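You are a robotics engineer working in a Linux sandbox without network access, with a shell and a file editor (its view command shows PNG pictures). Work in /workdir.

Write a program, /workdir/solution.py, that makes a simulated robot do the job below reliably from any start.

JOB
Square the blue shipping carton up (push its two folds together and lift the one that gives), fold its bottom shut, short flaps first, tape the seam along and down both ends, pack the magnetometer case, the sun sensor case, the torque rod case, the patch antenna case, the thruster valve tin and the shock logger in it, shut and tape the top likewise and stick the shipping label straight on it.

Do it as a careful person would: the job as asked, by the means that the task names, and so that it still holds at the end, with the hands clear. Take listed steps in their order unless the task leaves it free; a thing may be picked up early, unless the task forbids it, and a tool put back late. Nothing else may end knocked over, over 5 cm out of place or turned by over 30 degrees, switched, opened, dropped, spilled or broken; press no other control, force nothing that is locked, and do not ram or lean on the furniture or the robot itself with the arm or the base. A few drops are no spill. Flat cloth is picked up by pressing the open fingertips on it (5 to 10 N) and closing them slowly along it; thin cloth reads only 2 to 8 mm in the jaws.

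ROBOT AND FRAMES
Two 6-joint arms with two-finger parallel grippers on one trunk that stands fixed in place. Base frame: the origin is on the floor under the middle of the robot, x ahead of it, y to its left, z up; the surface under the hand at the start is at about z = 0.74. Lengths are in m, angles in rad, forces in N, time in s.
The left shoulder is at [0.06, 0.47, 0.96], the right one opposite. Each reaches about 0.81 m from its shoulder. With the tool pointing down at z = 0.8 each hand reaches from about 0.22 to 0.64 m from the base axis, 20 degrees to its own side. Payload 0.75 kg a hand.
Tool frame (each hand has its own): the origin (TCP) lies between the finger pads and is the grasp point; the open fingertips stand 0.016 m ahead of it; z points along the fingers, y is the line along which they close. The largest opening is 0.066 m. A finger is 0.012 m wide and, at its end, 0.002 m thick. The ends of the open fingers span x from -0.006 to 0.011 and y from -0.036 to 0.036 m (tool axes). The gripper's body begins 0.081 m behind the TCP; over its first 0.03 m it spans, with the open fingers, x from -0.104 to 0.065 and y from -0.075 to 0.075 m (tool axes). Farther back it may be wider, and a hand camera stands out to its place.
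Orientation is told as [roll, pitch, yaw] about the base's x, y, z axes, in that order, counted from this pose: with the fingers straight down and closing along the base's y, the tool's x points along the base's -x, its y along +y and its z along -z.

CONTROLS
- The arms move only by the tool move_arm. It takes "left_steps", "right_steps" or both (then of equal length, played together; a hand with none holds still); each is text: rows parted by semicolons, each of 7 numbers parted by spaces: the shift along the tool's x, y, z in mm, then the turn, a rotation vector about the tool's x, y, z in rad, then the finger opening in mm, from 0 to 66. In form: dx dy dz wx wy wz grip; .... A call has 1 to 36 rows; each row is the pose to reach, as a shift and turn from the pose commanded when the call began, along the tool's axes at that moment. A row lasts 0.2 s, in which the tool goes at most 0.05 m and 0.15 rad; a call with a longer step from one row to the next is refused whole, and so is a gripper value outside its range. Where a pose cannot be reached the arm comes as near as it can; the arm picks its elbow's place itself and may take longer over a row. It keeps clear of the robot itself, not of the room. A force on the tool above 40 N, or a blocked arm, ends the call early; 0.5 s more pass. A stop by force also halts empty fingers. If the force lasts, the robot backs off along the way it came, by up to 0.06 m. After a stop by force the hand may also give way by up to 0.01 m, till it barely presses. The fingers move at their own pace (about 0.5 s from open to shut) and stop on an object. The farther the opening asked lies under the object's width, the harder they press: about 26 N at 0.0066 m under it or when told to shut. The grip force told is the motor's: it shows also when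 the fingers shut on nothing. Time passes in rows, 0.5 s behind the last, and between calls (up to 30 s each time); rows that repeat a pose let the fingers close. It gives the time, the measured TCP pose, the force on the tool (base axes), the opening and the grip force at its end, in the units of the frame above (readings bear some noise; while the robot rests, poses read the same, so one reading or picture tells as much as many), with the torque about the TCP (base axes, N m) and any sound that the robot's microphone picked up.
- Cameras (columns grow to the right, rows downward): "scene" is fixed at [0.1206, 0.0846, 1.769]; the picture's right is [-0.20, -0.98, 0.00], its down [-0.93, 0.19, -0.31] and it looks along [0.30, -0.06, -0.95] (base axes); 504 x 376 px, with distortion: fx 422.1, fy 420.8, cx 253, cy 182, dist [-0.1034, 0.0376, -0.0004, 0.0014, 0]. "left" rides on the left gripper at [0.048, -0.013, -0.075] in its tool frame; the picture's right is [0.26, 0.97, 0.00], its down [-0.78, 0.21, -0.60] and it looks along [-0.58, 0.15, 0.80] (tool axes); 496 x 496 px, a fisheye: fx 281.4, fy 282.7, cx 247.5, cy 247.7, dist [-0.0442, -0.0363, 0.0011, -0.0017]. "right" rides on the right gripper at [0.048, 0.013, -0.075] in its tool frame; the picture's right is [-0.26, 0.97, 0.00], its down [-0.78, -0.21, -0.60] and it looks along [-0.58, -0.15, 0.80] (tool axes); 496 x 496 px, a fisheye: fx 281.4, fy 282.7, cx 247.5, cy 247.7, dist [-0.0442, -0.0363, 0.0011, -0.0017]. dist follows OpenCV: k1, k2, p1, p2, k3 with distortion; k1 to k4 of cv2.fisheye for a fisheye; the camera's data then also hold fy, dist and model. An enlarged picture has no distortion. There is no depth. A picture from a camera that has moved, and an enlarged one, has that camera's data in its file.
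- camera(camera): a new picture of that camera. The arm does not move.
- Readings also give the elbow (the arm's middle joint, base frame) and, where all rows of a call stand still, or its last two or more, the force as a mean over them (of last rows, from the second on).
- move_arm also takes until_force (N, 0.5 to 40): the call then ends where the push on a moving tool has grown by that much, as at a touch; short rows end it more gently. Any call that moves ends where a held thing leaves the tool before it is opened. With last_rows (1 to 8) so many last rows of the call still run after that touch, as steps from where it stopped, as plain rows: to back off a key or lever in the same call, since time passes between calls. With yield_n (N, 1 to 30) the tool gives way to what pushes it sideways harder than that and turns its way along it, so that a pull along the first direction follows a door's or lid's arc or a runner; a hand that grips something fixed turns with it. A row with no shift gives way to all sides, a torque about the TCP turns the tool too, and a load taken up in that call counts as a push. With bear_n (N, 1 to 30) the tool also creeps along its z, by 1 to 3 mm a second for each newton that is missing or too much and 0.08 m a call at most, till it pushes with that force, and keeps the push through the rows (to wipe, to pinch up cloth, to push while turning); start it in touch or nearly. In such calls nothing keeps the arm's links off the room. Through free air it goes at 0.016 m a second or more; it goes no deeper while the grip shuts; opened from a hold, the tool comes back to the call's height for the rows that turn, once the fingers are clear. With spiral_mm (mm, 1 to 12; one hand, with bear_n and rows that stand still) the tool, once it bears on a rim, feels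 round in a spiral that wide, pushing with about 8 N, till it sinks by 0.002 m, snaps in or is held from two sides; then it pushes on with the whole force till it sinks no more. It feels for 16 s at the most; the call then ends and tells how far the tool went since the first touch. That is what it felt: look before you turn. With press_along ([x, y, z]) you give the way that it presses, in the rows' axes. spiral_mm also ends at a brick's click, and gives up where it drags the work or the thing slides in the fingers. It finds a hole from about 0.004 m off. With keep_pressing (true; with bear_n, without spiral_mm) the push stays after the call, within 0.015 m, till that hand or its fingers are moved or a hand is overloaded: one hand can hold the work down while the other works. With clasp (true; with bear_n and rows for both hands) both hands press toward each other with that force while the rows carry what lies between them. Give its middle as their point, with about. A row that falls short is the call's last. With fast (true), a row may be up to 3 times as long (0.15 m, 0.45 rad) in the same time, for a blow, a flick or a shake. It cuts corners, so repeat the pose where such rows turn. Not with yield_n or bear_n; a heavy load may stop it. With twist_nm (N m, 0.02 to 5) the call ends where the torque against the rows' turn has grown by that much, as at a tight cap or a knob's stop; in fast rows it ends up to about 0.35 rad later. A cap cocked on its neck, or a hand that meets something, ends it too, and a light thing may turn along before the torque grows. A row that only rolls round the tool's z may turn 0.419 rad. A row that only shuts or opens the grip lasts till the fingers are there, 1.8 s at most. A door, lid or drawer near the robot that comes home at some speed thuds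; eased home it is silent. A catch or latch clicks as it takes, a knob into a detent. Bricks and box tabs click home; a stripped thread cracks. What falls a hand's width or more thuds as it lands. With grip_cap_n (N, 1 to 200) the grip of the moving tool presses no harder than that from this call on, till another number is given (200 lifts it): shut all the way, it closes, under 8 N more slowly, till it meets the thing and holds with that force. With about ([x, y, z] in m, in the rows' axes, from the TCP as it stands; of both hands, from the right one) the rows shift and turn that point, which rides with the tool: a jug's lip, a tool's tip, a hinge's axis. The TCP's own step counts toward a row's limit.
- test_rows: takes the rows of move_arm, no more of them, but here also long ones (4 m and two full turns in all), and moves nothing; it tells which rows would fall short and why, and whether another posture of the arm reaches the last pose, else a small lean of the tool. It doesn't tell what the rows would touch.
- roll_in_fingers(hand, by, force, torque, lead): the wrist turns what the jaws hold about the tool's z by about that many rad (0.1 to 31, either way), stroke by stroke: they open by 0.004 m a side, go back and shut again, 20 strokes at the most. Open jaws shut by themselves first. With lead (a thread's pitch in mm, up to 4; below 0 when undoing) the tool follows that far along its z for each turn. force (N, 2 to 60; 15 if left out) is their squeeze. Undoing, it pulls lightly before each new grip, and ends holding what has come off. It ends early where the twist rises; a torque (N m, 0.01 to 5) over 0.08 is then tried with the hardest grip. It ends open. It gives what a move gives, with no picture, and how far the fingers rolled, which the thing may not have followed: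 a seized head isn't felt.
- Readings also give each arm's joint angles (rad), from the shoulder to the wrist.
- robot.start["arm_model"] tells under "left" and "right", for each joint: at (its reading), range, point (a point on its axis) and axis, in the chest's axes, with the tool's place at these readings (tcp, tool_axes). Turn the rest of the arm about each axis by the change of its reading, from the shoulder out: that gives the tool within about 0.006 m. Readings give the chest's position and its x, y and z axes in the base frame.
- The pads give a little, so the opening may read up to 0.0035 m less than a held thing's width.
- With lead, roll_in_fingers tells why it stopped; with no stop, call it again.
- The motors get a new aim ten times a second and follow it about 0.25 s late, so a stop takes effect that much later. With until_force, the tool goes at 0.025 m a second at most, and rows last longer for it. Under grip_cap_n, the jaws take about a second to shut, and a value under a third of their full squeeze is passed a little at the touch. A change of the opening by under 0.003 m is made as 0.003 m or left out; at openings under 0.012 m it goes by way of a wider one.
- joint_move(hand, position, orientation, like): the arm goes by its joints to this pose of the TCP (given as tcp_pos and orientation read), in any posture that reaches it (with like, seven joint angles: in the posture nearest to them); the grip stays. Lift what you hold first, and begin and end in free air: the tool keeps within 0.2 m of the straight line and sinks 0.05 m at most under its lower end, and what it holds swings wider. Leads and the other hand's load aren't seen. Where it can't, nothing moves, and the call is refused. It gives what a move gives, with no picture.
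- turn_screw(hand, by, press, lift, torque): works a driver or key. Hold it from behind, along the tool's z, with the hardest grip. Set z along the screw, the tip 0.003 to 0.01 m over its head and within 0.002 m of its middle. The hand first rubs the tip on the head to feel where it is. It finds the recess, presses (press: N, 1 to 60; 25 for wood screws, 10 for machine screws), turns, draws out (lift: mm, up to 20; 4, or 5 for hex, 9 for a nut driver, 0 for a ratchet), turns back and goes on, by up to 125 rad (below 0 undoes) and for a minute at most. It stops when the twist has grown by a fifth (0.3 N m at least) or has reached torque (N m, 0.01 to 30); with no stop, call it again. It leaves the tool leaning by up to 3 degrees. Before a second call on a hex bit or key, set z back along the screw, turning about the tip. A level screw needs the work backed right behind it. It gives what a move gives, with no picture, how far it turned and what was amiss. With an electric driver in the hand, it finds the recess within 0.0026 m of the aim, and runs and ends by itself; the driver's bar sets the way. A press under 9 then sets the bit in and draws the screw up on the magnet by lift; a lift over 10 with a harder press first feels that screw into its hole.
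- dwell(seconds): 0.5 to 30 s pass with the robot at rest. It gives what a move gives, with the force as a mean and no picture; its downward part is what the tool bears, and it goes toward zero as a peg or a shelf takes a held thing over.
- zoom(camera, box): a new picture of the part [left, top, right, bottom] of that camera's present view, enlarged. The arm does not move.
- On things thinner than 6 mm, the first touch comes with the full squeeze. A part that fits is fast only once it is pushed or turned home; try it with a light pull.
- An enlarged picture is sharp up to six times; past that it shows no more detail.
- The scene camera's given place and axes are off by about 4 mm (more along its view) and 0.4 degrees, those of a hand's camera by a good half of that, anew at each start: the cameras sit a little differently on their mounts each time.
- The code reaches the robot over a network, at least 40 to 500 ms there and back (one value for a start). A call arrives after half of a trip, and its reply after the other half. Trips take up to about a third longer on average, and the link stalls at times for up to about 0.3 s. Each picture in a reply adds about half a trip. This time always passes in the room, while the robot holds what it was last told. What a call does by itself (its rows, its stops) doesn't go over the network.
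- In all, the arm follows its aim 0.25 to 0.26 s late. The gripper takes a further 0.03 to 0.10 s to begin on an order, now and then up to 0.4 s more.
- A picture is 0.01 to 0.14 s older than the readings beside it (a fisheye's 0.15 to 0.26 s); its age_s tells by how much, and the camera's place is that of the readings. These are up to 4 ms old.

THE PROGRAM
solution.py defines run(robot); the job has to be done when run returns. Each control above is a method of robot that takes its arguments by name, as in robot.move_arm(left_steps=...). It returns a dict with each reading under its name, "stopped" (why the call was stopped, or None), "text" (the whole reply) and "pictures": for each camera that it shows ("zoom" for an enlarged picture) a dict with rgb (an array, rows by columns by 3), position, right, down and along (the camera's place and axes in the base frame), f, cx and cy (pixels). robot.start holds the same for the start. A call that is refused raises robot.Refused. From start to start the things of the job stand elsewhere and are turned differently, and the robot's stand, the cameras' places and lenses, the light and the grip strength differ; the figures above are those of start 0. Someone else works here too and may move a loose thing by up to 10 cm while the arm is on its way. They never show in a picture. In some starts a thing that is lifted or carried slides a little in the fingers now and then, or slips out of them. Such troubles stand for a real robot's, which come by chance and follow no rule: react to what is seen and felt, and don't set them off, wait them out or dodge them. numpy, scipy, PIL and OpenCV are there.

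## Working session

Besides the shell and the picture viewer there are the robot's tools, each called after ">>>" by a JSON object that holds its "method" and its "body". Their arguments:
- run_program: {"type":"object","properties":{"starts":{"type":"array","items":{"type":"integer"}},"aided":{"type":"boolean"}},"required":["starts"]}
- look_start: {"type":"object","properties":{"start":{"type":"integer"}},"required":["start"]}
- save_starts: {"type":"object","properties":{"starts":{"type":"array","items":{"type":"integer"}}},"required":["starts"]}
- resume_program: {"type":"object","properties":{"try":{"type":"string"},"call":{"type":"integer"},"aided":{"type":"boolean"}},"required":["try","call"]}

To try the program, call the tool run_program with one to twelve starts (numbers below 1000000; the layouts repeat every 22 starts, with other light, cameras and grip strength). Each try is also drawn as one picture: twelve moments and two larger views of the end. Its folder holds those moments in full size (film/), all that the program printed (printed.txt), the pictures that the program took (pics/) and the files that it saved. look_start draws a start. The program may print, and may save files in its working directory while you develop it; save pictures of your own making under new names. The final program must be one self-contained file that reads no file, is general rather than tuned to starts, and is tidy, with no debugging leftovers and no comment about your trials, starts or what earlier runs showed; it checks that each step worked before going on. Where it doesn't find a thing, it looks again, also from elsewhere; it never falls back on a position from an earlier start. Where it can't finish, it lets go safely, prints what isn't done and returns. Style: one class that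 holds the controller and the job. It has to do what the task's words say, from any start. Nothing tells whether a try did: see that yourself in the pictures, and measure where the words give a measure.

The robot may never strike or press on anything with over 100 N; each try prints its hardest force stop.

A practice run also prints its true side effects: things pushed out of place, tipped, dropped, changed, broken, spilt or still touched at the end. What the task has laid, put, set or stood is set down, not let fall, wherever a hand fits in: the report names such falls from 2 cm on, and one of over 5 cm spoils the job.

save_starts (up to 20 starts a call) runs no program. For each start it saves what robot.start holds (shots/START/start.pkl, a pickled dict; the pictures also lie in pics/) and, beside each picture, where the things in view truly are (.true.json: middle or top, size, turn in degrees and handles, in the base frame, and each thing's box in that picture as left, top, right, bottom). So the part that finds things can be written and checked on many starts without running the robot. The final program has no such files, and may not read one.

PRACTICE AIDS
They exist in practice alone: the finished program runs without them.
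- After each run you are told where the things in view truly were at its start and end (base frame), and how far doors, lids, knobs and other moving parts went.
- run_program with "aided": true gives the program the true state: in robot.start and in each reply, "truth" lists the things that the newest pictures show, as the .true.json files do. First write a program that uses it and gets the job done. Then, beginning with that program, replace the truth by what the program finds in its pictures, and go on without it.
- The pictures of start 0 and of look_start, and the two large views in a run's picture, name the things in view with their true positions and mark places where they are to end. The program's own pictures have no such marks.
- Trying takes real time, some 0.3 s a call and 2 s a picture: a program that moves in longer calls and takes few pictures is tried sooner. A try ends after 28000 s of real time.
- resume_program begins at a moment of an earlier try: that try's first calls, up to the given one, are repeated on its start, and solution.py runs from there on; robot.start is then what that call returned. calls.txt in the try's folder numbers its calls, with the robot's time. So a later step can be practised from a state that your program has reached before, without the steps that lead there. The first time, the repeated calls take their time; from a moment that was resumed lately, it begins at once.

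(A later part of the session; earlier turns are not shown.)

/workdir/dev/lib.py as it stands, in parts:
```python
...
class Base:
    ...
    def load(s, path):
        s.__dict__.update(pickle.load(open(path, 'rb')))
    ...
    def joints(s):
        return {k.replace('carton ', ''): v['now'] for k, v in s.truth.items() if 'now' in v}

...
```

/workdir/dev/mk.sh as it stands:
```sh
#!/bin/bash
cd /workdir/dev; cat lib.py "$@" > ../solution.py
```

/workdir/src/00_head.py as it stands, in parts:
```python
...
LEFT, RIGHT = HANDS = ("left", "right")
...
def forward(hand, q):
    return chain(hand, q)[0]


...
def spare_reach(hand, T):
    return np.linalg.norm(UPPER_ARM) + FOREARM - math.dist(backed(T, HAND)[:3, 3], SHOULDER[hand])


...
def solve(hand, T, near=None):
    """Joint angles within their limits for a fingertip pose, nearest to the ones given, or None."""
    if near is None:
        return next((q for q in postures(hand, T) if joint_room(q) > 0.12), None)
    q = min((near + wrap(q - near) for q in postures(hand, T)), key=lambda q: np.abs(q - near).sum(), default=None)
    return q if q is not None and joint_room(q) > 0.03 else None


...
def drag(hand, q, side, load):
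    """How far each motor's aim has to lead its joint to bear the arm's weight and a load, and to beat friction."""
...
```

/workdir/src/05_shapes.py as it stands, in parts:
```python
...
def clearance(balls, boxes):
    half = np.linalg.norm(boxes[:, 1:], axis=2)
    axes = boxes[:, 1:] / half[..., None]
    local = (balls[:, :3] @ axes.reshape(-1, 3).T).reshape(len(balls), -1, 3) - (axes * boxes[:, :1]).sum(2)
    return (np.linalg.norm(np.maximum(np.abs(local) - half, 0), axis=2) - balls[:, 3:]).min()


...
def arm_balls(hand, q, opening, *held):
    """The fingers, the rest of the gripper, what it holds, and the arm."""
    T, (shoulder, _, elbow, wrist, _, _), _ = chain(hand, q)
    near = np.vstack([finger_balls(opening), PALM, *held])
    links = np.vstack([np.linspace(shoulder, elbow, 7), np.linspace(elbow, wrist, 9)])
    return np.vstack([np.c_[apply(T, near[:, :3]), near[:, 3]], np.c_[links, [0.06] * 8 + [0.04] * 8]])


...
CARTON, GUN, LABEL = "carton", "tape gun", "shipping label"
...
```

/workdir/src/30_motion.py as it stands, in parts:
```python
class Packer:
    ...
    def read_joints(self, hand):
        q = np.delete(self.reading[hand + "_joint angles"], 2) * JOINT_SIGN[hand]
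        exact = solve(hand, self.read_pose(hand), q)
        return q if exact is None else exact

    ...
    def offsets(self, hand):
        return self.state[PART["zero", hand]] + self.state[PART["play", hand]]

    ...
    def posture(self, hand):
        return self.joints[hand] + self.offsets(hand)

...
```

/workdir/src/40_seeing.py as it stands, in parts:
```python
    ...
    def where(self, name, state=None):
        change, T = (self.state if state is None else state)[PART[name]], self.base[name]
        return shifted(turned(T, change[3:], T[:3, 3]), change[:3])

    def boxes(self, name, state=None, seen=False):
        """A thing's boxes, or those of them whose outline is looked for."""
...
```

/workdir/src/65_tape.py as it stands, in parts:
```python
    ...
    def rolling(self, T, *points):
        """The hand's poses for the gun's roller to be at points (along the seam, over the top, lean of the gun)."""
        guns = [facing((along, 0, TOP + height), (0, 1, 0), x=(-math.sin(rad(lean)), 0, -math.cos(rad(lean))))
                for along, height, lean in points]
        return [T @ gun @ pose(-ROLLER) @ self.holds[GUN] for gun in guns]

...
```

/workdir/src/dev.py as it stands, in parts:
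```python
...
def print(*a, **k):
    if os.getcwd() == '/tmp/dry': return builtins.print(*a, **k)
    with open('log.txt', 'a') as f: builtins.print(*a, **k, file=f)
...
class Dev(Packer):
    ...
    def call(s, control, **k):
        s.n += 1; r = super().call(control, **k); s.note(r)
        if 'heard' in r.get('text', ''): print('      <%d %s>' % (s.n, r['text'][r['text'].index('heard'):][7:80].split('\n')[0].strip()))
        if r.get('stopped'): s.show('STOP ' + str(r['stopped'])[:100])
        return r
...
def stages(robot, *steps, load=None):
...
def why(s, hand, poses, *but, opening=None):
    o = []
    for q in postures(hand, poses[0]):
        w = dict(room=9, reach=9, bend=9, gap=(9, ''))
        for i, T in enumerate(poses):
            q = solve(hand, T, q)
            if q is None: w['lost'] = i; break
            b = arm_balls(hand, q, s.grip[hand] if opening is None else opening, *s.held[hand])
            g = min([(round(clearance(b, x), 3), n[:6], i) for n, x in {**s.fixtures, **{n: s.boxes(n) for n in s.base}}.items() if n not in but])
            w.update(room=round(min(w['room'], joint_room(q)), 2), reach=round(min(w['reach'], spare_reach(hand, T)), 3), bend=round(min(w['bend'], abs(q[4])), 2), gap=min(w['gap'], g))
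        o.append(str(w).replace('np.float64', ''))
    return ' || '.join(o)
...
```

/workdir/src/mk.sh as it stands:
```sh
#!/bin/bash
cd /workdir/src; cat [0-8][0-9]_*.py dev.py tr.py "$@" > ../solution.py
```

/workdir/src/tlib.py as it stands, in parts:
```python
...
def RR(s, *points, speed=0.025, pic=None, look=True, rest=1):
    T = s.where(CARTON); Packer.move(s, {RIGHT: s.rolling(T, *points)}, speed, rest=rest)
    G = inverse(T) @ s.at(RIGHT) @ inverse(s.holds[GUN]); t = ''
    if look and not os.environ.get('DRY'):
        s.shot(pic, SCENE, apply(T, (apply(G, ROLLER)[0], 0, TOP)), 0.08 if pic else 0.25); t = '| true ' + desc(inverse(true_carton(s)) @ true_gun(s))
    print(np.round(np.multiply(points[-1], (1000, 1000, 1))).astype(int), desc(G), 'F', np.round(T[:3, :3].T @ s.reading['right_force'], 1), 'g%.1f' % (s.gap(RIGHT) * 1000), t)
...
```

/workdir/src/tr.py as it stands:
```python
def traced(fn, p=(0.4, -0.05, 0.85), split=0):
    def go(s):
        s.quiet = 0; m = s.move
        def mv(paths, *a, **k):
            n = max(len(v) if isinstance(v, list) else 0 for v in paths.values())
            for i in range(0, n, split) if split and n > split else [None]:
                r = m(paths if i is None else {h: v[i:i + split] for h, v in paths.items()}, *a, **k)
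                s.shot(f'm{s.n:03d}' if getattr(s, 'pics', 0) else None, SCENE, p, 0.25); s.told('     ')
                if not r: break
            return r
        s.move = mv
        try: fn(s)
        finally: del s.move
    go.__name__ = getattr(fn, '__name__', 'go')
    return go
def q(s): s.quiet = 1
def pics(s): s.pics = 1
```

```bash
cd /workdir/runs/083_start0; cat log.txt | grep -v "mv |" | cut -c1-200; ls
```

```text
from /workdir/runs/082_start0/gu2.pkl
== second
est hold [-0.041 -0.017 -0.01 ] pitch 45.4 twist x 1.3 z 1.2
true hold [-0.042 -0.022 -0.01 ] pitch 46.4 twist x 1.0 z -0.1
[-142  -40  -48] [-141    3  -66] lean -50 roll 2 yaw -0 F [-19.1 -14.2  -8.4] g21.6 | true [-142    6  -74] lean -48 roll 1 yaw -0
[188] t=383 STOP stopped in row 4 (right hand): the arm was blocked; the commanded pose is now the measured one | l [ 0.307 -0.066  0.934] e[10 -8 32] F[-2  0  6] g65.8 | r [ 0.603 -0.24   0.934] e[ 1
[-116  -40  -48] [-138    8  -88] lean -49 roll 3 yaw -0 F [ 1.5  1.5 -5.2] g21.8 | true [-141    6  -99] lean -46 roll 2 yaw 1
[-116  -34  -48] [-130    4  -43] lean -46 roll -0 yaw 0 F [-15.   -7.5  -4.4] g22.1 | true [-138    4  -61] lean -40 roll -1 yaw 0
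[-116  -27  -48] [-129    4  -36] lean -45 roll -0 yaw -0 F [-3.8  0.1 -8.2] g22.4 | true [-137    5  -53] lean -40 roll -2 yaw -1
      <195 rip>
[-116  -21  -48] [-129    3  -30] lean -45 roll -0 yaw -0 F [-2.8 -0.9 -7.9] g22.4 | true [-138    7  -49] lean -39 roll -2 yaw -2
[-116  -14  -48] [-129    3  -24] lean -45 roll -1 yaw -0 F [-4.7 -0.5 -8.1] g22.4 | true [-138    7  -43] lean -39 roll -2 yaw -2
      <199 rip>
[-116   -8  -48] [-128    3  -16] lean -46 roll -0 yaw -0 F [-3.   0.6 -8.1] g22.4 | true [-137    0  -34] lean -40 roll -2 yaw -2
[-116   -1  -48] [-128    3   -9] lean -46 roll -0 yaw -0 F [-4.7 -1.5 -7.7] g22.4 | true [-137    0  -28] lean -40 roll -2 yaw -2
[-116    5  -48] [-128    3   -3] lean -45 roll -0 yaw -0 F [-2.  -1.  -8.4] g22.4 | true [-138    2  -22] lean -39 roll -2 yaw -3
      <205 rip>
[-116   12  -48] [-128    3    3] lean -45 roll -1 yaw -0 F [-5.1 -1.  -7. ] g22.4 | true [-138    2  -14] lean -40 roll -2 yaw -3
[-112   22  -12] [-117   -1   25] lean -11 roll -0 yaw 0 F [-6.4 -5.6 -0.1] g21.8 | true [-126   -6   18] lean -8 roll -1 yaw -1
[-110   -1  -12] [-119   -4   12] lean -10 roll -2 yaw 0 F [-8.3 -5.   5.4] g21.8 | true [-129   -6    7] lean -8 roll -2 yaw -1
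[-30  -1   0] [-62  -1   7] lean 5 roll -1 yaw -1 F [-10.8  -7.1   2. ] g26.9 | true [-132    5    9] lean 21 roll 8 yaw -17
      <215 snap>
[113  -2  35] [115  -1  -2] lean 34 roll -0 yaw 0 F [-5.5  6.1 -5.2] g21.6 | true [70 15  1] lean 35 roll 5 yaw 3
[150   3  70] [152   0   4] lean 70 roll -0 yaw 0 F [0.6 0.4 0.6] g21.6 | true [108  18   9] lean 69 roll 2 yaw 4
[118   3  70] [125   1   1] lean 69 roll -0 yaw -0 F [10.5 -3.8 -3.4] g21.8 | true [95 22  7] lean 68 roll 4 yaw 13
[118  -3  70] [123  -1  -3] lean 70 roll -0 yaw -1 F [ 5.2 -0.1  1. ] g21.6 | true [95 23  4] lean 69 roll 4 yaw 14
[118 -10  70] [122  -2  -7] lean 70 roll 0 yaw -1 F [ 5.2 -0.2  2.7] g21.6 | true [94 24  1] lean 70 roll 4 yaw 14
[118 -16  70] [121  -2 -11] lean 71 roll 0 yaw -1 F [ 3.1 -1.2  2.1] g21.6 | true [92 23 -2] lean 71 roll 5 yaw 13
[118 -23  70] [119  -2 -17] lean 71 roll 1 yaw -1 F [ 3.3 -0.6  3.3] g21.6 | true [91 25 -6] lean 72 roll 5 yaw 14
[118 -30  70] [118  -2 -22] lean 71 roll 1 yaw -1 F [ 3.  -0.1  1.8] g21.8 | true [ 90  25 -12] lean 72 roll 5 yaw 14
[118 -36  70] [117  -2 -25] lean 71 roll 0 yaw -1 F [ 1.6 -0.2  3.6] g21.8 | true [ 88  26 -12] lean 73 roll 5 yaw 15
[118 -42  70] [117  -3 -30] lean 71 roll 0 yaw -1 F [2.3 0.2 4.3] g22.1 | true [ 87  28 -13] lean 74 roll 5 yaw 15
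[118 -49  70] [116  -5 -34] lean 72 roll 0 yaw -1 F [ 1.6 -1.3  4.9] g22.4 | true [ 84  29 -11] lean 77 roll 5 yaw 16
[122 -45  55] [122  -1 -43] lean 55 roll 0 yaw -0 F [ 4.3 -6.3 -3.4] g22.7 | true [ 82  30 -18] lean 61 roll 10 yaw 17
[122 -45  45] [123  -1 -42] lean 45 roll 0 yaw -0 F [ 4.9 -4.9 -0.9] g22.7 | true [ 83  31 -23] lean 49 roll 12 yaw 15
[122 -45  38] [124  -1 -42] lean 38 roll -0 yaw -0 F [ 4.6 -5.4 -0.4] g22.7 | true [ 83  33 -25] lean 42 roll 14 yaw 13
[160  50  45] [166   0  47] lean 44 roll -0 yaw 0 F [-5.   4.6 -8. ] g21.6 | true [130  15  52] lean 43 roll 7 yaw 11
est hold [-0.041 -0.017 -0.01 ] pitch 45.4 twist x 1.3 z 1.2
true hold [-0.051 -0.029 -0.011] pitch 35.8 twist x 0.8 z 1.2
  easiest reach the tape gun T {'r': (0.53, [0.1, 0.1, 2.2, 0.0, 0.9, 2.8])}
  easiest swing the tape gun [[0.38, -0.47, 1.01], 72, 1] {'r': (0.55, [0.2, 0.4, 1.4, -0.1, 1.7, 2.9])}
  easiest hold the carton [0, 10] {'l': (0.98, [-1.3, 0.4, 1.4, 0.6, 0.9, -1.1])}
[-160   40   -5] [-156   -3   45] lean -5 roll -0 yaw 0 F [ 7.1  5.6 -6.6] g23.0 | true [71 -3 43] lean -13 roll 10 yaw 25
 truth ([0.51, -0.301, 0.876], -6.0, 90) lw=89 ltf=-0 lbf=91 bbf=34 fbf=53 bw=92 ftf=1 btf=-0 rw=88 rbf=90 rtf=0
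== >ta2
checkpoint ta2 call 251
== put_gun_back
[252] t=492 STOP stopped in row 15 (right hand): the force on the tool passed its limit at 42 N (the readings are fro | l [0.155 0.611 1.03 ] e[  4   0 -13] F[0 0 1] g40.0 | r [ 0.427 -0.369  1.106] e
Traceback (most recent call last):
  File "solution.py", line 1560, in stages
    elif isinstance(step, str): getattr(s, step)(); s.told()
                                ~~~~~~~~~~~~~~~~^^
  File "solution.py", line 1434, in put_gun_back
    self.move({RIGHT: [self.on_nose(G, degrees) for degrees in np.linspace(STEEP, GUN_PITCH, 4)]}, 0.04)
    ~~~~~~~~~^^^^^^^^^^^^^^^^^^^^^^^^^^^^^^^^^^^^^^^^^^^^^^^^^^^^^^^^^^^^^^^^^^^^^^^^^^^^^^^^^^^^^^^^^^^
  File "solution.py", line 1543, in move
    r = super().move(paths, speed, rest, **o); s.show('mv'); return r
  File "solution.py", line 626, in move
    raise Failed(f"the {hand} hand can't reach {np.round(T[:3, 3], 2)}")
<run_path>.Failed: the right hand can't reach [ 0.45 -0.4   0.95]

[254] t=493 end | l [0.155 0.611 1.03 ] e[  4   0 -13] F[0 0 0] g40.0 | r [ 0.427 -0.368  1.108] e[0 1 2] F[-3  1 -4] g23.5/26
c.png
calls.txt
film
film.png
log.txt
pics
printed.txt
solution.py
ta2.pkl
```

View /workdir/runs/083_start0/film.png

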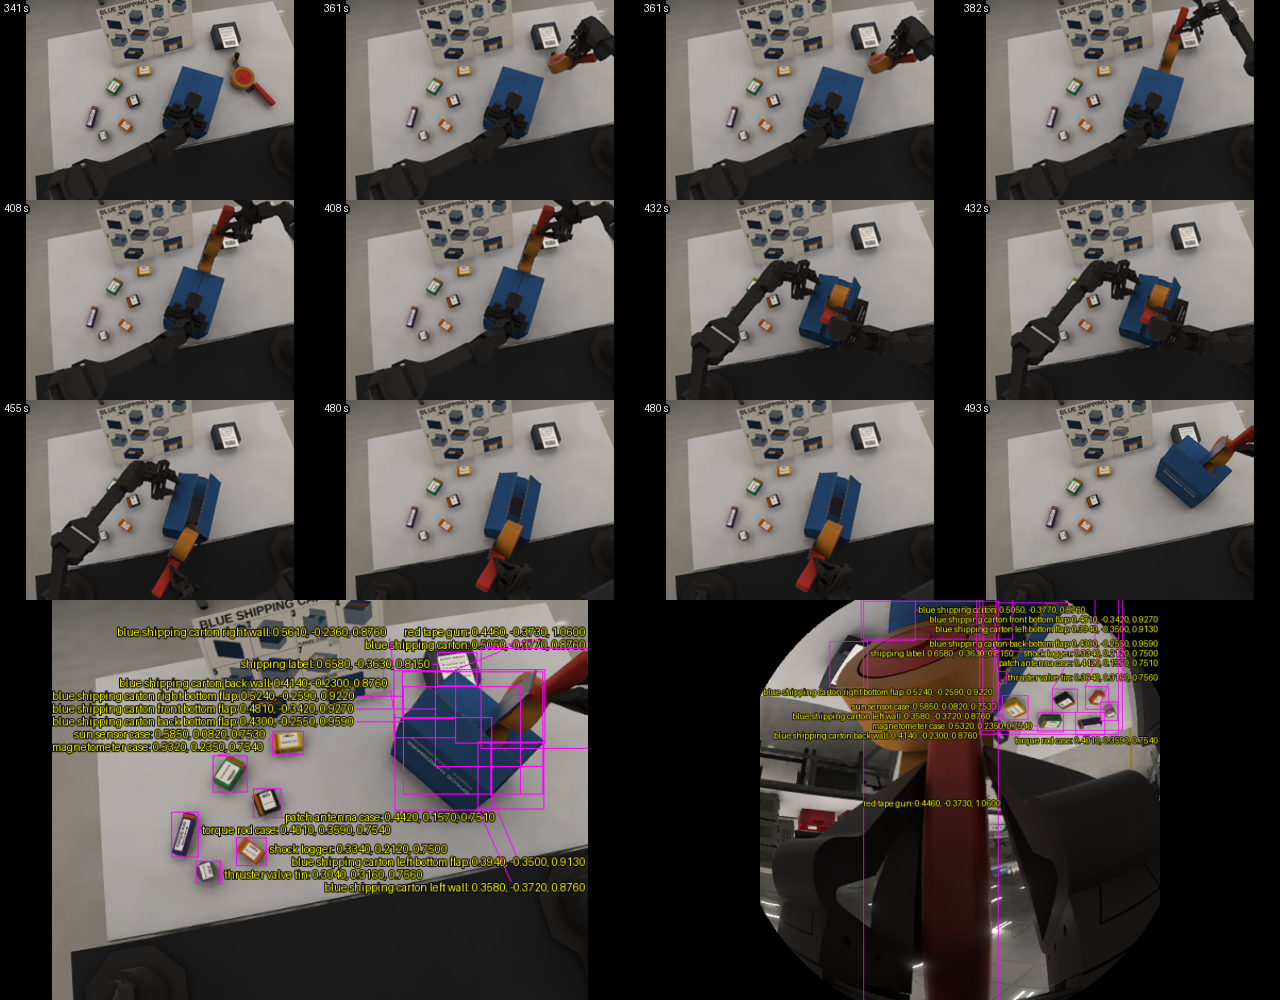

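```bash
cd /workdir/runs/083_start0; sed -n 5,8p log.txt | cut -c1-330; ls film; grep -n "^18[5-9]\|^19[0-1]" calls.txt | cut -c1-260; cat ../082_start0/log.txt | grep -v "mv |" | tail -32 | cut -c1-170
```

```text
[-142  -40  -48] [-141    3  -66] lean -50 roll 2 yaw -0 F [-19.1 -14.2  -8.4] g21.6 | true [-142    6  -74] lean -48 roll 1 yaw -0
[188] t=383 STOP stopped in row 4 (right hand): the arm was blocked; the commanded pose is now the measured one | l [ 0.307 -0.066  0.934] e[10 -8 32] F[-2  0  6] g65.8 | r [ 0.603 -0.24   0.934] e[ 19 -13 -52] F[-10   0  -4] g21.8/26
[-116  -40  -48] [-138    8  -88] lean -49 roll 3 yaw -0 F [ 1.5  1.5 -5.2] g21.8 | true [-141    6  -99] lean -46 roll 2 yaw 1
[-116  -34  -48] [-130    4  -43] lean -46 roll -0 yaw 0 F [-15.   -7.5  -4.4] g22.1 | true [-138    4  -61] lean -40 roll -1 yaw 0
00_341s.png
01_361s.png
02_361s.png
03_382s.png
04_408s.png
05_408s.png
06_432s.png
07_432s.png
08_455s.png
09_480s.png
10_480s.png
11_493s.png
185:185 377.0 s zoom
186:186 381.6 s move_arm
187:187 381.8 s zoom
188:188 383.3 s move_arm
189:189 384.2 s joint_move
190:190 384.4 s zoom
191:191 388.1 s move_arm
  easiest reach the tape gun T {'r': (0.54, [0.1, 0.1, 2.2, -0.0, 0.9, 2.8])}
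  [173] fit tape right 0.83 [ 0.413 -0.402  0.769] 26.7  [-0.1  0.4 -0.6  1.2  1.7  2.1]
  [181] fit tape scene 0.69 [ 0.475 -0.371  0.916] 25.8  
 truth ([0.308, -0.171, 0.876], -31.0, 90) lw=92 ltf=-0 lbf=91 bbf=90 fbf=90 bw=88 ftf=1 btf=-0 rw=92 rbf=91 rtf=0
== >gu2
checkpoint gu2 call 183
== second
est hold [-0.041 -0.017 -0.009] pitch 45.4 twist x 1.2 z 1.1
true hold [-0.042 -0.022 -0.01 ] pitch 46.4 twist x 1.0 z -0.1
[-142  -36  -15] [-145    0  -37] lean -15 roll 0 yaw -0 F [-7.2 -7.  -1.8] g21.6 | true [-149   -1  -41] lean -14 roll -1 yaw 0
[-126  -36  -15] [-133    0  -36] lean -14 roll 0 yaw 0 F [-7.7 -7.5 -2.1] g21.6 | true [-137    0  -41] lean -13 roll -1 yaw 0
[-120  -36  -15] [-131    1  -36] lean -14 roll -0 yaw 0 F [-9.1 -6.5 -2.6] g21.6 | true [-137   -1  -41] lean -12 roll -1 yaw 0
[-114  -36  -15] [-128    2  -37] lean -13 roll -0 yaw 0 F [-9.1 -6.  -2.6] g21.8 | true [-137   -1  -43] lean -10 roll -1 yaw 0
[-108  -36  -15] [-124    2  -37] lean -13 roll -0 yaw -0 F [-10.3  -5.8  -2.5] g21.8 | true [-138    1  -45] lean -9 roll -1 yaw 0
      <196 rip>
[-100  -36  -15] [-119    2  -37] lean -12 roll -0 yaw -0 F [-10.1  -6.3  -2.8] g22.4 | true [-138    1  -47] lean -7 roll -1 yaw 0
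[-150  -30  -15] [-154    0  -30] lean -14 roll 0 yaw -0 F [ 6.7  5.3 -7.1] g21.8 
est hold [-0.041 -0.017 -0.009] pitch 45.4 twist x 1.2 z 1.1
true hold [-0.044 -0.022 -0.011] pitch 46.3 twist x 1.1 z -1.9
[-142  -36  -45] [-145    1  -40] lean -44 roll 0 yaw -0 F [-11.6  -7.7  -3.6] g21.8 | true [-149   -1  -51] lean -41 roll -1 yaw 1
[-126  -12  -45] [-134    0  -18] lean -43 roll -0 yaw 0 F [-11.6  -6.5  -3.8] g21.8 | true [-138   -3  -29] lean -41 roll -1 yaw 1
      <204 rip>
[-120  -12  -45] [-132    1  -18] lean -43 roll -1 yaw 0 F [-14.9  -7.2  -2.7] g21.8 | true [-138    1  -31] lean -39 roll -2 yaw -0
[-114  -12  -45] [-130    2  -19] lean -43 roll -1 yaw 0 F [-14.8  -7.5  -2.5] g22.1 | true [-138    2  -35] lean -38 roll -2 yaw -0
      <208 rip>
[-108  -12  -45] [-124    3  -19] lean -42 roll -1 yaw 0 F [-15.7  -7.   -2.8] g22.7 | true [-137    2  -41] lean -35 roll -2 yaw -0
[-100  -12  -45] [-119    3  -20] lean -42 roll -1 yaw 0 F [-15.9  -6.5  -3. ] g23.2 | true [-139    1  -47] lean -33 roll -2 yaw -2
[-150  -30  -45] [-153    1  -33] lean -44 roll -0 yaw -0 F [11.3  6.6 -6.1] g21.8 
est hold [-0.041 -0.017 -0.009] pitch 45.4 twist x 1.2 z 1.1
true hold [-0.045 -0.021 -0.011] pitch 46.5 twist x 1.1 z -3.0
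 truth ([0.305, -0.172, 0.876], -32.0, 90) lw=92 ltf=-0 lbf=91 bbf=90 fbf=90 bw=88 ftf=1 btf=-0 rw=92 rbf=90 rtf=0
[213] t=410 end | l [ 0.305 -0.066  0.932] e[ 7 -9 31] F[ 2  0 16] g65.8 | r [ 0.61  -0.243  1.004] e[ 1 -1  0] F[-13   0  -6] g21.8/26
```

```bash
cd /workdir/src; cat > /tmp/t5.py <<'E'
def second(s):
    T = s.where(CARTON); q = s.posture(RIGHT); print(T[:3,3], s.edge)
    for p in (-0.165,-0.02,-15),(-0.16, -0.04, -48), (-0.142, -0.04, -48),(-0.142,-0.036,-45),(-0.116,-0.04,-48),(-0.116,0.012,-48),(-0.11,0,-12),(0,0,0),(0.113,0,35),(0.118,0,70),(0.118,-0.045,70):
        H = s.rolling(T,p)[0]; q = solve(RIGHT,H,q); b = arm_balls(RIGHT,q,0.02,*s.held[RIGHT])
        C = forward(RIGHT, q - s.offsets(RIGHT) + drag(RIGHT,q,np.zeros(6),s.load[RIGHT]))
        print(p, H[:3,3], q, round(spare_reach(RIGHT,H),3), round(spare_reach(RIGHT,C),3), sorted([(round(clearance(b, x), 3), n[:6]) for n, x in {**s.fixtures, **{n: s.boxes(n) for n in s.base}}.items() if n != CARTON])[:2])
def run(robot): stages(robot, second, load='gu2')
E
./mk.sh tlib.py /tmp/t5.py; ./dry.py 0 | sed 's/np.float64//g' | cut -c1-220
```

```text
from /workdir/runs/082_start0/gu2.pkl
== second
[ 0.347 -0.093  0.876] 0.20200000000000007
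(-0.165, -0.02, -15) [ 0.558 -0.211  1.072] [ 0.235  0.383  1.174  0.739  1.217 -0.83 ] 0.071 0.069 [((0.067), 'platfo'), ((0.135), 'board')]
(-0.16, -0.04, -48) [ 0.619 -0.248  0.984] [ 0.057  0.961  0.6    1.079  1.62  -0.587] 0.012 0.012 [((0.067), 'feeder'), ((0.067), 'platfo')]
(-0.142, -0.04, -48) [ 0.604 -0.239  0.984] [ 0.075  0.861  0.793  1.078  1.561 -0.66 ] 0.027 0.026 [((0.067), 'platfo'), ((0.077), 'shippi')]
(-0.142, -0.036, -45) [ 0.599 -0.236  0.995] [ 0.086  0.804  0.839  1.049  1.533 -0.681] 0.031 0.03 [((0.067), 'platfo'), ((0.085), 'shippi')]
(-0.116, -0.04, -48) [ 0.581 -0.225  0.984] [ 0.103  0.755  0.991  1.085  1.493 -0.728] 0.047 0.046 [((0.067), 'platfo'), ((0.093), 'shippi')]
(-0.116, 0.012, -48) [ 0.581 -0.225  1.036] [ 0.103  0.73   0.862  1.079  1.565 -0.592] 0.033 0.032 [((0.067), 'platfo'), ((0.13), 'shippi')]
(-0.11, 0, -12) [ 0.503 -0.178  1.095] [ 0.355  0.206  1.35   0.668  1.114 -0.754] 0.098 0.096 [((0.067), 'platfo'), ((0.173), 'table')]
(0, 0, 0) [ 0.379 -0.101  1.106] [ 0.78  -0.067  1.649  0.245  0.817 -0.357] 0.153 0.15 [((0.067), 'platfo'), ((0.173), 'table')]
(0.113, 0, 35) [0.19  0.013 1.092] [ 1.627  0.143  1.526 -0.921  1.157  0.586] 0.129 0.127 [((0.067), 'platfo'), ((0.173), 'table')]
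(0.118, 0, 70) [0.118 0.058 1.018] [ 1.866  0.58   1.349 -1.319  1.514  0.593] 0.098 0.097 [((0.067), 'platfo'), ((0.172), 'table')]
(0.118, -0.045, 70) [0.118 0.058 0.973] [ 1.866  0.644  1.397 -1.327  1.487  0.702] 0.106 0.105 [((0.057), 'platfo'), ((0.127), 'table')]
dry end 0 0.5
```

View /workdir/runs/083_start0/film/03_382s.png

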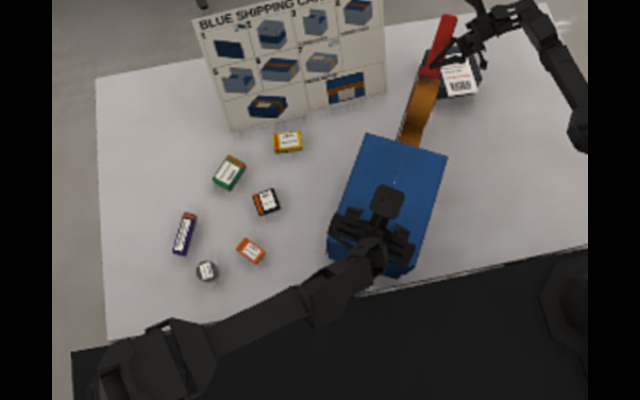

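```bash
cd /workdir/src; cat > t4.py <<'E'
def J(s, *p, **k):
    RR(s, *p, look=False, **k)
    for i in range(2):
        q = s.joints[RIGHT]; c = q + drag(RIGHT, q, s.side[RIGHT], s.load[RIGHT])
        print('     q', q, 'read-aim', np.round((s.read_joints(RIGHT) - q) * 1000), 'read-cmd', np.round((s.read_joints(RIGHT) - c) * 1000), s.reading['right_force'])
        if not i: s.call('dwell', seconds=2)
def second(s):
    s.quiet = 1
    J(s, (-0.15, -0.04, -35), speed=0.04)
    J(s, (-0.16, -0.04, -48), speed=0.04)
    J(s, (-0.142, -0.04, -48), speed=0.04)
    J(s, (-0.142, -0.03, -48), speed=0.04)
    J(s, (-0.142, -0.04, -40), speed=0.04)
    J(s, (-0.16, -0.04, -48), speed=0.02)
    J(s, (-0.142, -0.04, -48), speed=0.01)
def run(robot): stages(robot, second, load='gu2')
E
./mk.sh tlib.py t4.py; ./dry.py 0 | tail -3 | cut -c1-200
```

```text
     q [ 0.076  0.853  0.802  1.057  1.531 -0.696] read-aim [ 0. -0.  0.  0.  0. -0.] read-cmd [-3. 63.  7. -9.  5.  4.] [0.8, 0.5, 0.1]
     q [ 0.076  0.853  0.802  1.057  1.531 -0.696] read-aim [ 0. -0.  0.  0.  0. -0.] read-cmd [-3. 63.  7. -9.  5.  4.] [0.8, 0.5, 0.1]
dry end 0 29.2
```

>>> {"method": "resume_program", "body": {"try": "082_start0", "call": 183, "aided": true}}

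```text
start 0: the program ran to its end; ended at 413 s after 15 calls; force stops 0; side effects: ship carton back bottom is still touched; ship carton front bottom is still touched; ship gun is still touched; picture: runs/084_start0/film.png
truly, at the start (base frame, m): blue shipping carton middle [0.391, -0.018, 0.742], turned -96.0 degrees; magnetometer case middle [0.532, 0.235, 0.754], turned -41.0 degrees; blue shipping carton inside top [0.346, -0.013, 0.828], turned -96.0 degrees; sun sensor case middle [0.585, 0.082, 0.753], turned 87.0 degrees; torque rod case middle [0.401, 0.359, 0.754], turned -23.0 degrees; patch antenna case middle [0.442, 0.157, 0.751], turned 100.0 degrees; thruster valve tin middle [0.304, 0.316, 0.756], turned 8.0 degrees; shock logger middle [0.334, 0.212, 0.75], turned 44.0 degrees; shipping label middle [0.658, -0.363, 0.815], turned -92.0 degrees; blue shipping carton left wall middle [0.394, 0.017, 0.749], turned to 2.0 degrees (shut 90.0, open 0.0); blue shipping carton left top flap middle [0.484, 0.008, 0.749], turned to 0.0 degrees (shut 90.0, open 0.0); blue shipping carton left bottom flap middle [0.305, 0.026, 0.749], turned to 0.0 degrees (shut 90.0, open 0.0); blue shipping carton back bottom flap middle [0.28, -0.177, 0.752], turned to 0.0 degrees (shut 90.0, open 0.0); blue shipping carton front bottom flap middle [0.297, -0.008, 0.742], turned to 0.0 degrees (shut 90.0, open 0.0); blue shipping carton back wall middle [0.374, -0.187, 0.752], turned to 178.0 degrees (shut 90.0, open 0.0); blue shipping carton front top flap middle [0.484, -0.027, 0.742], turned to 0.0 degrees (shut 90.0, open 0.0)
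truly, at the end (base frame, m): blue shipping carton middle [0.308, -0.172, 0.876], turned -31.0 degrees; magnetometer case middle [0.532, 0.235, 0.754], turned -41.0 degrees; blue shipping carton inside top [0.353, -0.098, 0.921], turned -31.0 degrees; sun sensor case middle [0.585, 0.082, 0.753], turned 87.0 degrees; torque rod case middle [0.401, 0.359, 0.754], turned -23.0 degrees; patch antenna case middle [0.442, 0.157, 0.751], turned 100.0 degrees; thruster valve tin middle [0.304, 0.316, 0.756], turned 8.0 degrees; shock logger middle [0.334, 0.212, 0.75], turned 44.0 degrees; shipping label middle [0.658, -0.363, 0.815], turned -92.0 degrees; blue shipping carton left bottom flap middle [0.284, -0.054, 0.922], turned to 91.3 degrees (shut 90.0, open 0.0); blue shipping carton back bottom flap middle [0.371, -0.057, 0.932], turned to 83.2 degrees (shut 90.0, open 0.0); blue shipping carton front bottom flap middle [0.33, -0.135, 0.931], turned to 84.4 degrees (shut 90.0, open 0.0); red tape gun middle [0.585, -0.24, 0.938], turned 149.0 degrees; blue shipping carton left wall middle [0.246, -0.033, 0.876], turned to 91.9 degrees (shut 90.0, open 0.0); blue shipping carton back wall middle [0.393, -0.021, 0.876], turned to 88.1 degrees (shut 90.0, open 0.0); blue shipping carton right bottom flap middle [0.417, -0.138, 0.923], turned to 90.5 degrees (shut 90.0, open 0.0)
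truly, parts that move: blue shipping carton left wall turns from 90 (shut) to 0 (open) degrees: 2 at the start, 2 to 92.1 on the way, 91.9 at the end; blue shipping carton left top flap turns from 90 (shut) to 0 (open) degrees: 0 at the start, 0 to 0 on the way, 0 at the end; blue shipping carton left bottom flap turns from 90 (shut) to 0 (open) degrees: 0 at the start, 0 to 91.4 on the way, 91.3 at the end; blue shipping carton back bottom flap turns from 90 (shut) to 0 (open) degrees: 0 at the start, 0 to 90.3 on the way, 83.2 at the end; blue shipping carton front bottom flap turns from 90 (shut) to 0 (open) degrees: 0 at the start, 0 to 90.3 on the way, 84.4 at the end; blue shipping carton back wall turns from 90 (shut) to 0 (open) degrees: 178 at the start, 87.9 to 178 on the way, 88.1 at the end; blue shipping carton front top flap turns from 90 (shut) to 0 (open) degrees: 0 at the start, 0 to 0 on the way, 0 at the end; blue shipping carton right bottom flap turns from 90 (shut) to 0 (open) degrees: 90.6 at the start, 90.5 to 90.6 on the way, 90.5 at the end
```

```bash
cd /workdir/runs/084_start0; cat log.txt | grep -v "mv |" | cut -c1-200
```

```text
from /workdir/runs/082_start0/gu2.pkl
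== second
[-150  -40  -35] [-155    2  -42] lean -34 roll 0 yaw -0 F [ 9.6  6.1 -6.9] g21.6 
     q [ 0.124  0.654  0.982  0.932  1.397 -0.804] read-aim [ -1.   9. -24. -14.  10.   2.] read-cmd [  2.  21.   3. -24.   6.  -2.] [-11.4, -0.2, -6.9]
     q [ 0.124  0.654  0.982  0.932  1.397 -0.804] read-aim [ -1.  10. -25. -13.  10.   1.] read-cmd [  2.  21.   2. -23.   5.  -3.] [-9.6, -0.6, -5.5]
[-160  -40  -48] [-164    1  -43] lean -47 roll 0 yaw -0 F [11.1  7.9 -6. ] g21.6 
     q [ 0.058  0.954  0.61   1.058  1.59  -0.623] read-aim [ -1.   6. -19. -12.   3.  -1.] read-cmd [  1.  19.   7. -23.  -1.  -5.] [-13.6, -1.0, -6.0]
     q [ 0.058  0.954  0.61   1.058  1.59  -0.623] read-aim [ -1.   7. -21. -12.   4.  -0.] read-cmd [  1.  20.   5. -23.  -1.  -4.] [-11.3, -0.5, -5.0]
[188] t=388 STOP stopped in row 4 (right hand): the arm was blocked; the commanded pose is now the measured one | l [ 0.307 -0.066  0.934] e[10 -8 32] F[-1  0  7] g66.1 | r [ 0.606 -0.242  0.929] e[  
[-142  -40  -48] [-144    7  -87] lean -50 roll 3 yaw -1 F [ 0.4  0.9 -4.6] g21.6 
     q [ 0.072  0.953  0.788  1.041  1.529 -0.716] read-aim [-0.  0. -4. -2.  0. -5.] read-cmd [-0. 39. 11. -9. -0. -5.] [-0.8, -0.6, -4.6]
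     q [ 0.072  0.953  0.788  1.041  1.529 -0.716] read-aim [-0. -1. -5. -4. -0. -3.] read-cmd [ -0.  38.  11. -11.  -1.  -3.] [-0.9, 0.2, -4.6]
[-142  -30  -48] [-144    1  -32] lean -47 roll -0 yaw -0 F [-6.2 -3.4 -6.4] g21.6 
     q [ 0.076  0.849  0.776  1.057  1.545 -0.669] read-aim [  2.  -2.  -9. -12.   1.  -7.] read-cmd [ -1.  61.  17. -22.  -4. -11.] [7.1, -0.3, -6.4]
     q [ 0.076  0.849  0.776  1.057  1.545 -0.669] read-aim [  2.  -5.  -8. -11.   1.  -8.] read-cmd [ -1.  58.  17. -21.  -4. -11.] [6.7, 0.7, -5.6]
[-142  -40  -40] [-144    1  -43] lean -39 roll 0 yaw -0 F [-10.4  -8.2  -4.3] g21.6 
     q [ 0.109  0.71   0.948  0.981  1.439 -0.775] read-aim [ 1.  4. -7. -9.  1. -9.] read-cmd [ -2.  65.   1. -12.   6.  -5.] [13.2, 1.6, -4.3]
     q [ 0.109  0.71   0.948  0.981  1.439 -0.775] read-aim [  1.   3.  -7. -10.   1.  -8.] read-cmd [ -1.  64.   1. -14.   6.  -5.] [10.6, 0.5, -3.6]
[-160  -40  -48] [-164    2  -43] lean -47 roll 0 yaw -0 F [12.1  7.3 -5.5] g21.6 
     q [ 0.058  0.954  0.61   1.058  1.59  -0.623] read-aim [ -0.   5. -21. -17.   5.   1.] read-cmd [  2.  19.   5. -27.  -0.  -2.] [-14.1, 0.1, -5.5]
     q [ 0.058  0.954  0.61   1.058  1.59  -0.623] read-aim [ -1.   7. -25. -17.   6.   3.] read-cmd [  2.  20.   1. -27.   1.  -1.] [-11.3, -0.7, -5.3]
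[-142  -40  -48] [-144    1  -44] lean -47 roll 0 yaw -0 F [-12.9  -9.4  -4.2] g21.6 
     q [ 0.076  0.853  0.802  1.057  1.531 -0.696] read-aim [  2.   7. -13. -12.   1.  -2.] read-cmd [ -1.  70.  -7. -21.   6.   2.] [15.9, 1.3, -4.2]
     q [ 0.076  0.853  0.802  1.057  1.531 -0.696] read-aim [  2.   6. -13. -12.   1.  -1.] read-cmd [ -1.  68.  -6. -21.   6.   3.] [11.8, 0.9, -5.4]
 truth ([0.308, -0.172, 0.876], -31.0, 90) lw=92 ltf=-0 lbf=91 bbf=83 fbf=84 bw=88 ftf=1 btf=-0 rw=92 rbf=90 rtf=0
[198] t=412 end | l [ 0.307 -0.067  0.939] e[10 -9 37] F[0 0 5] g66.1 | r [ 0.605 -0.239  0.982] e[ 1  0 -2] F[12  1 -5] g21.6/26
```

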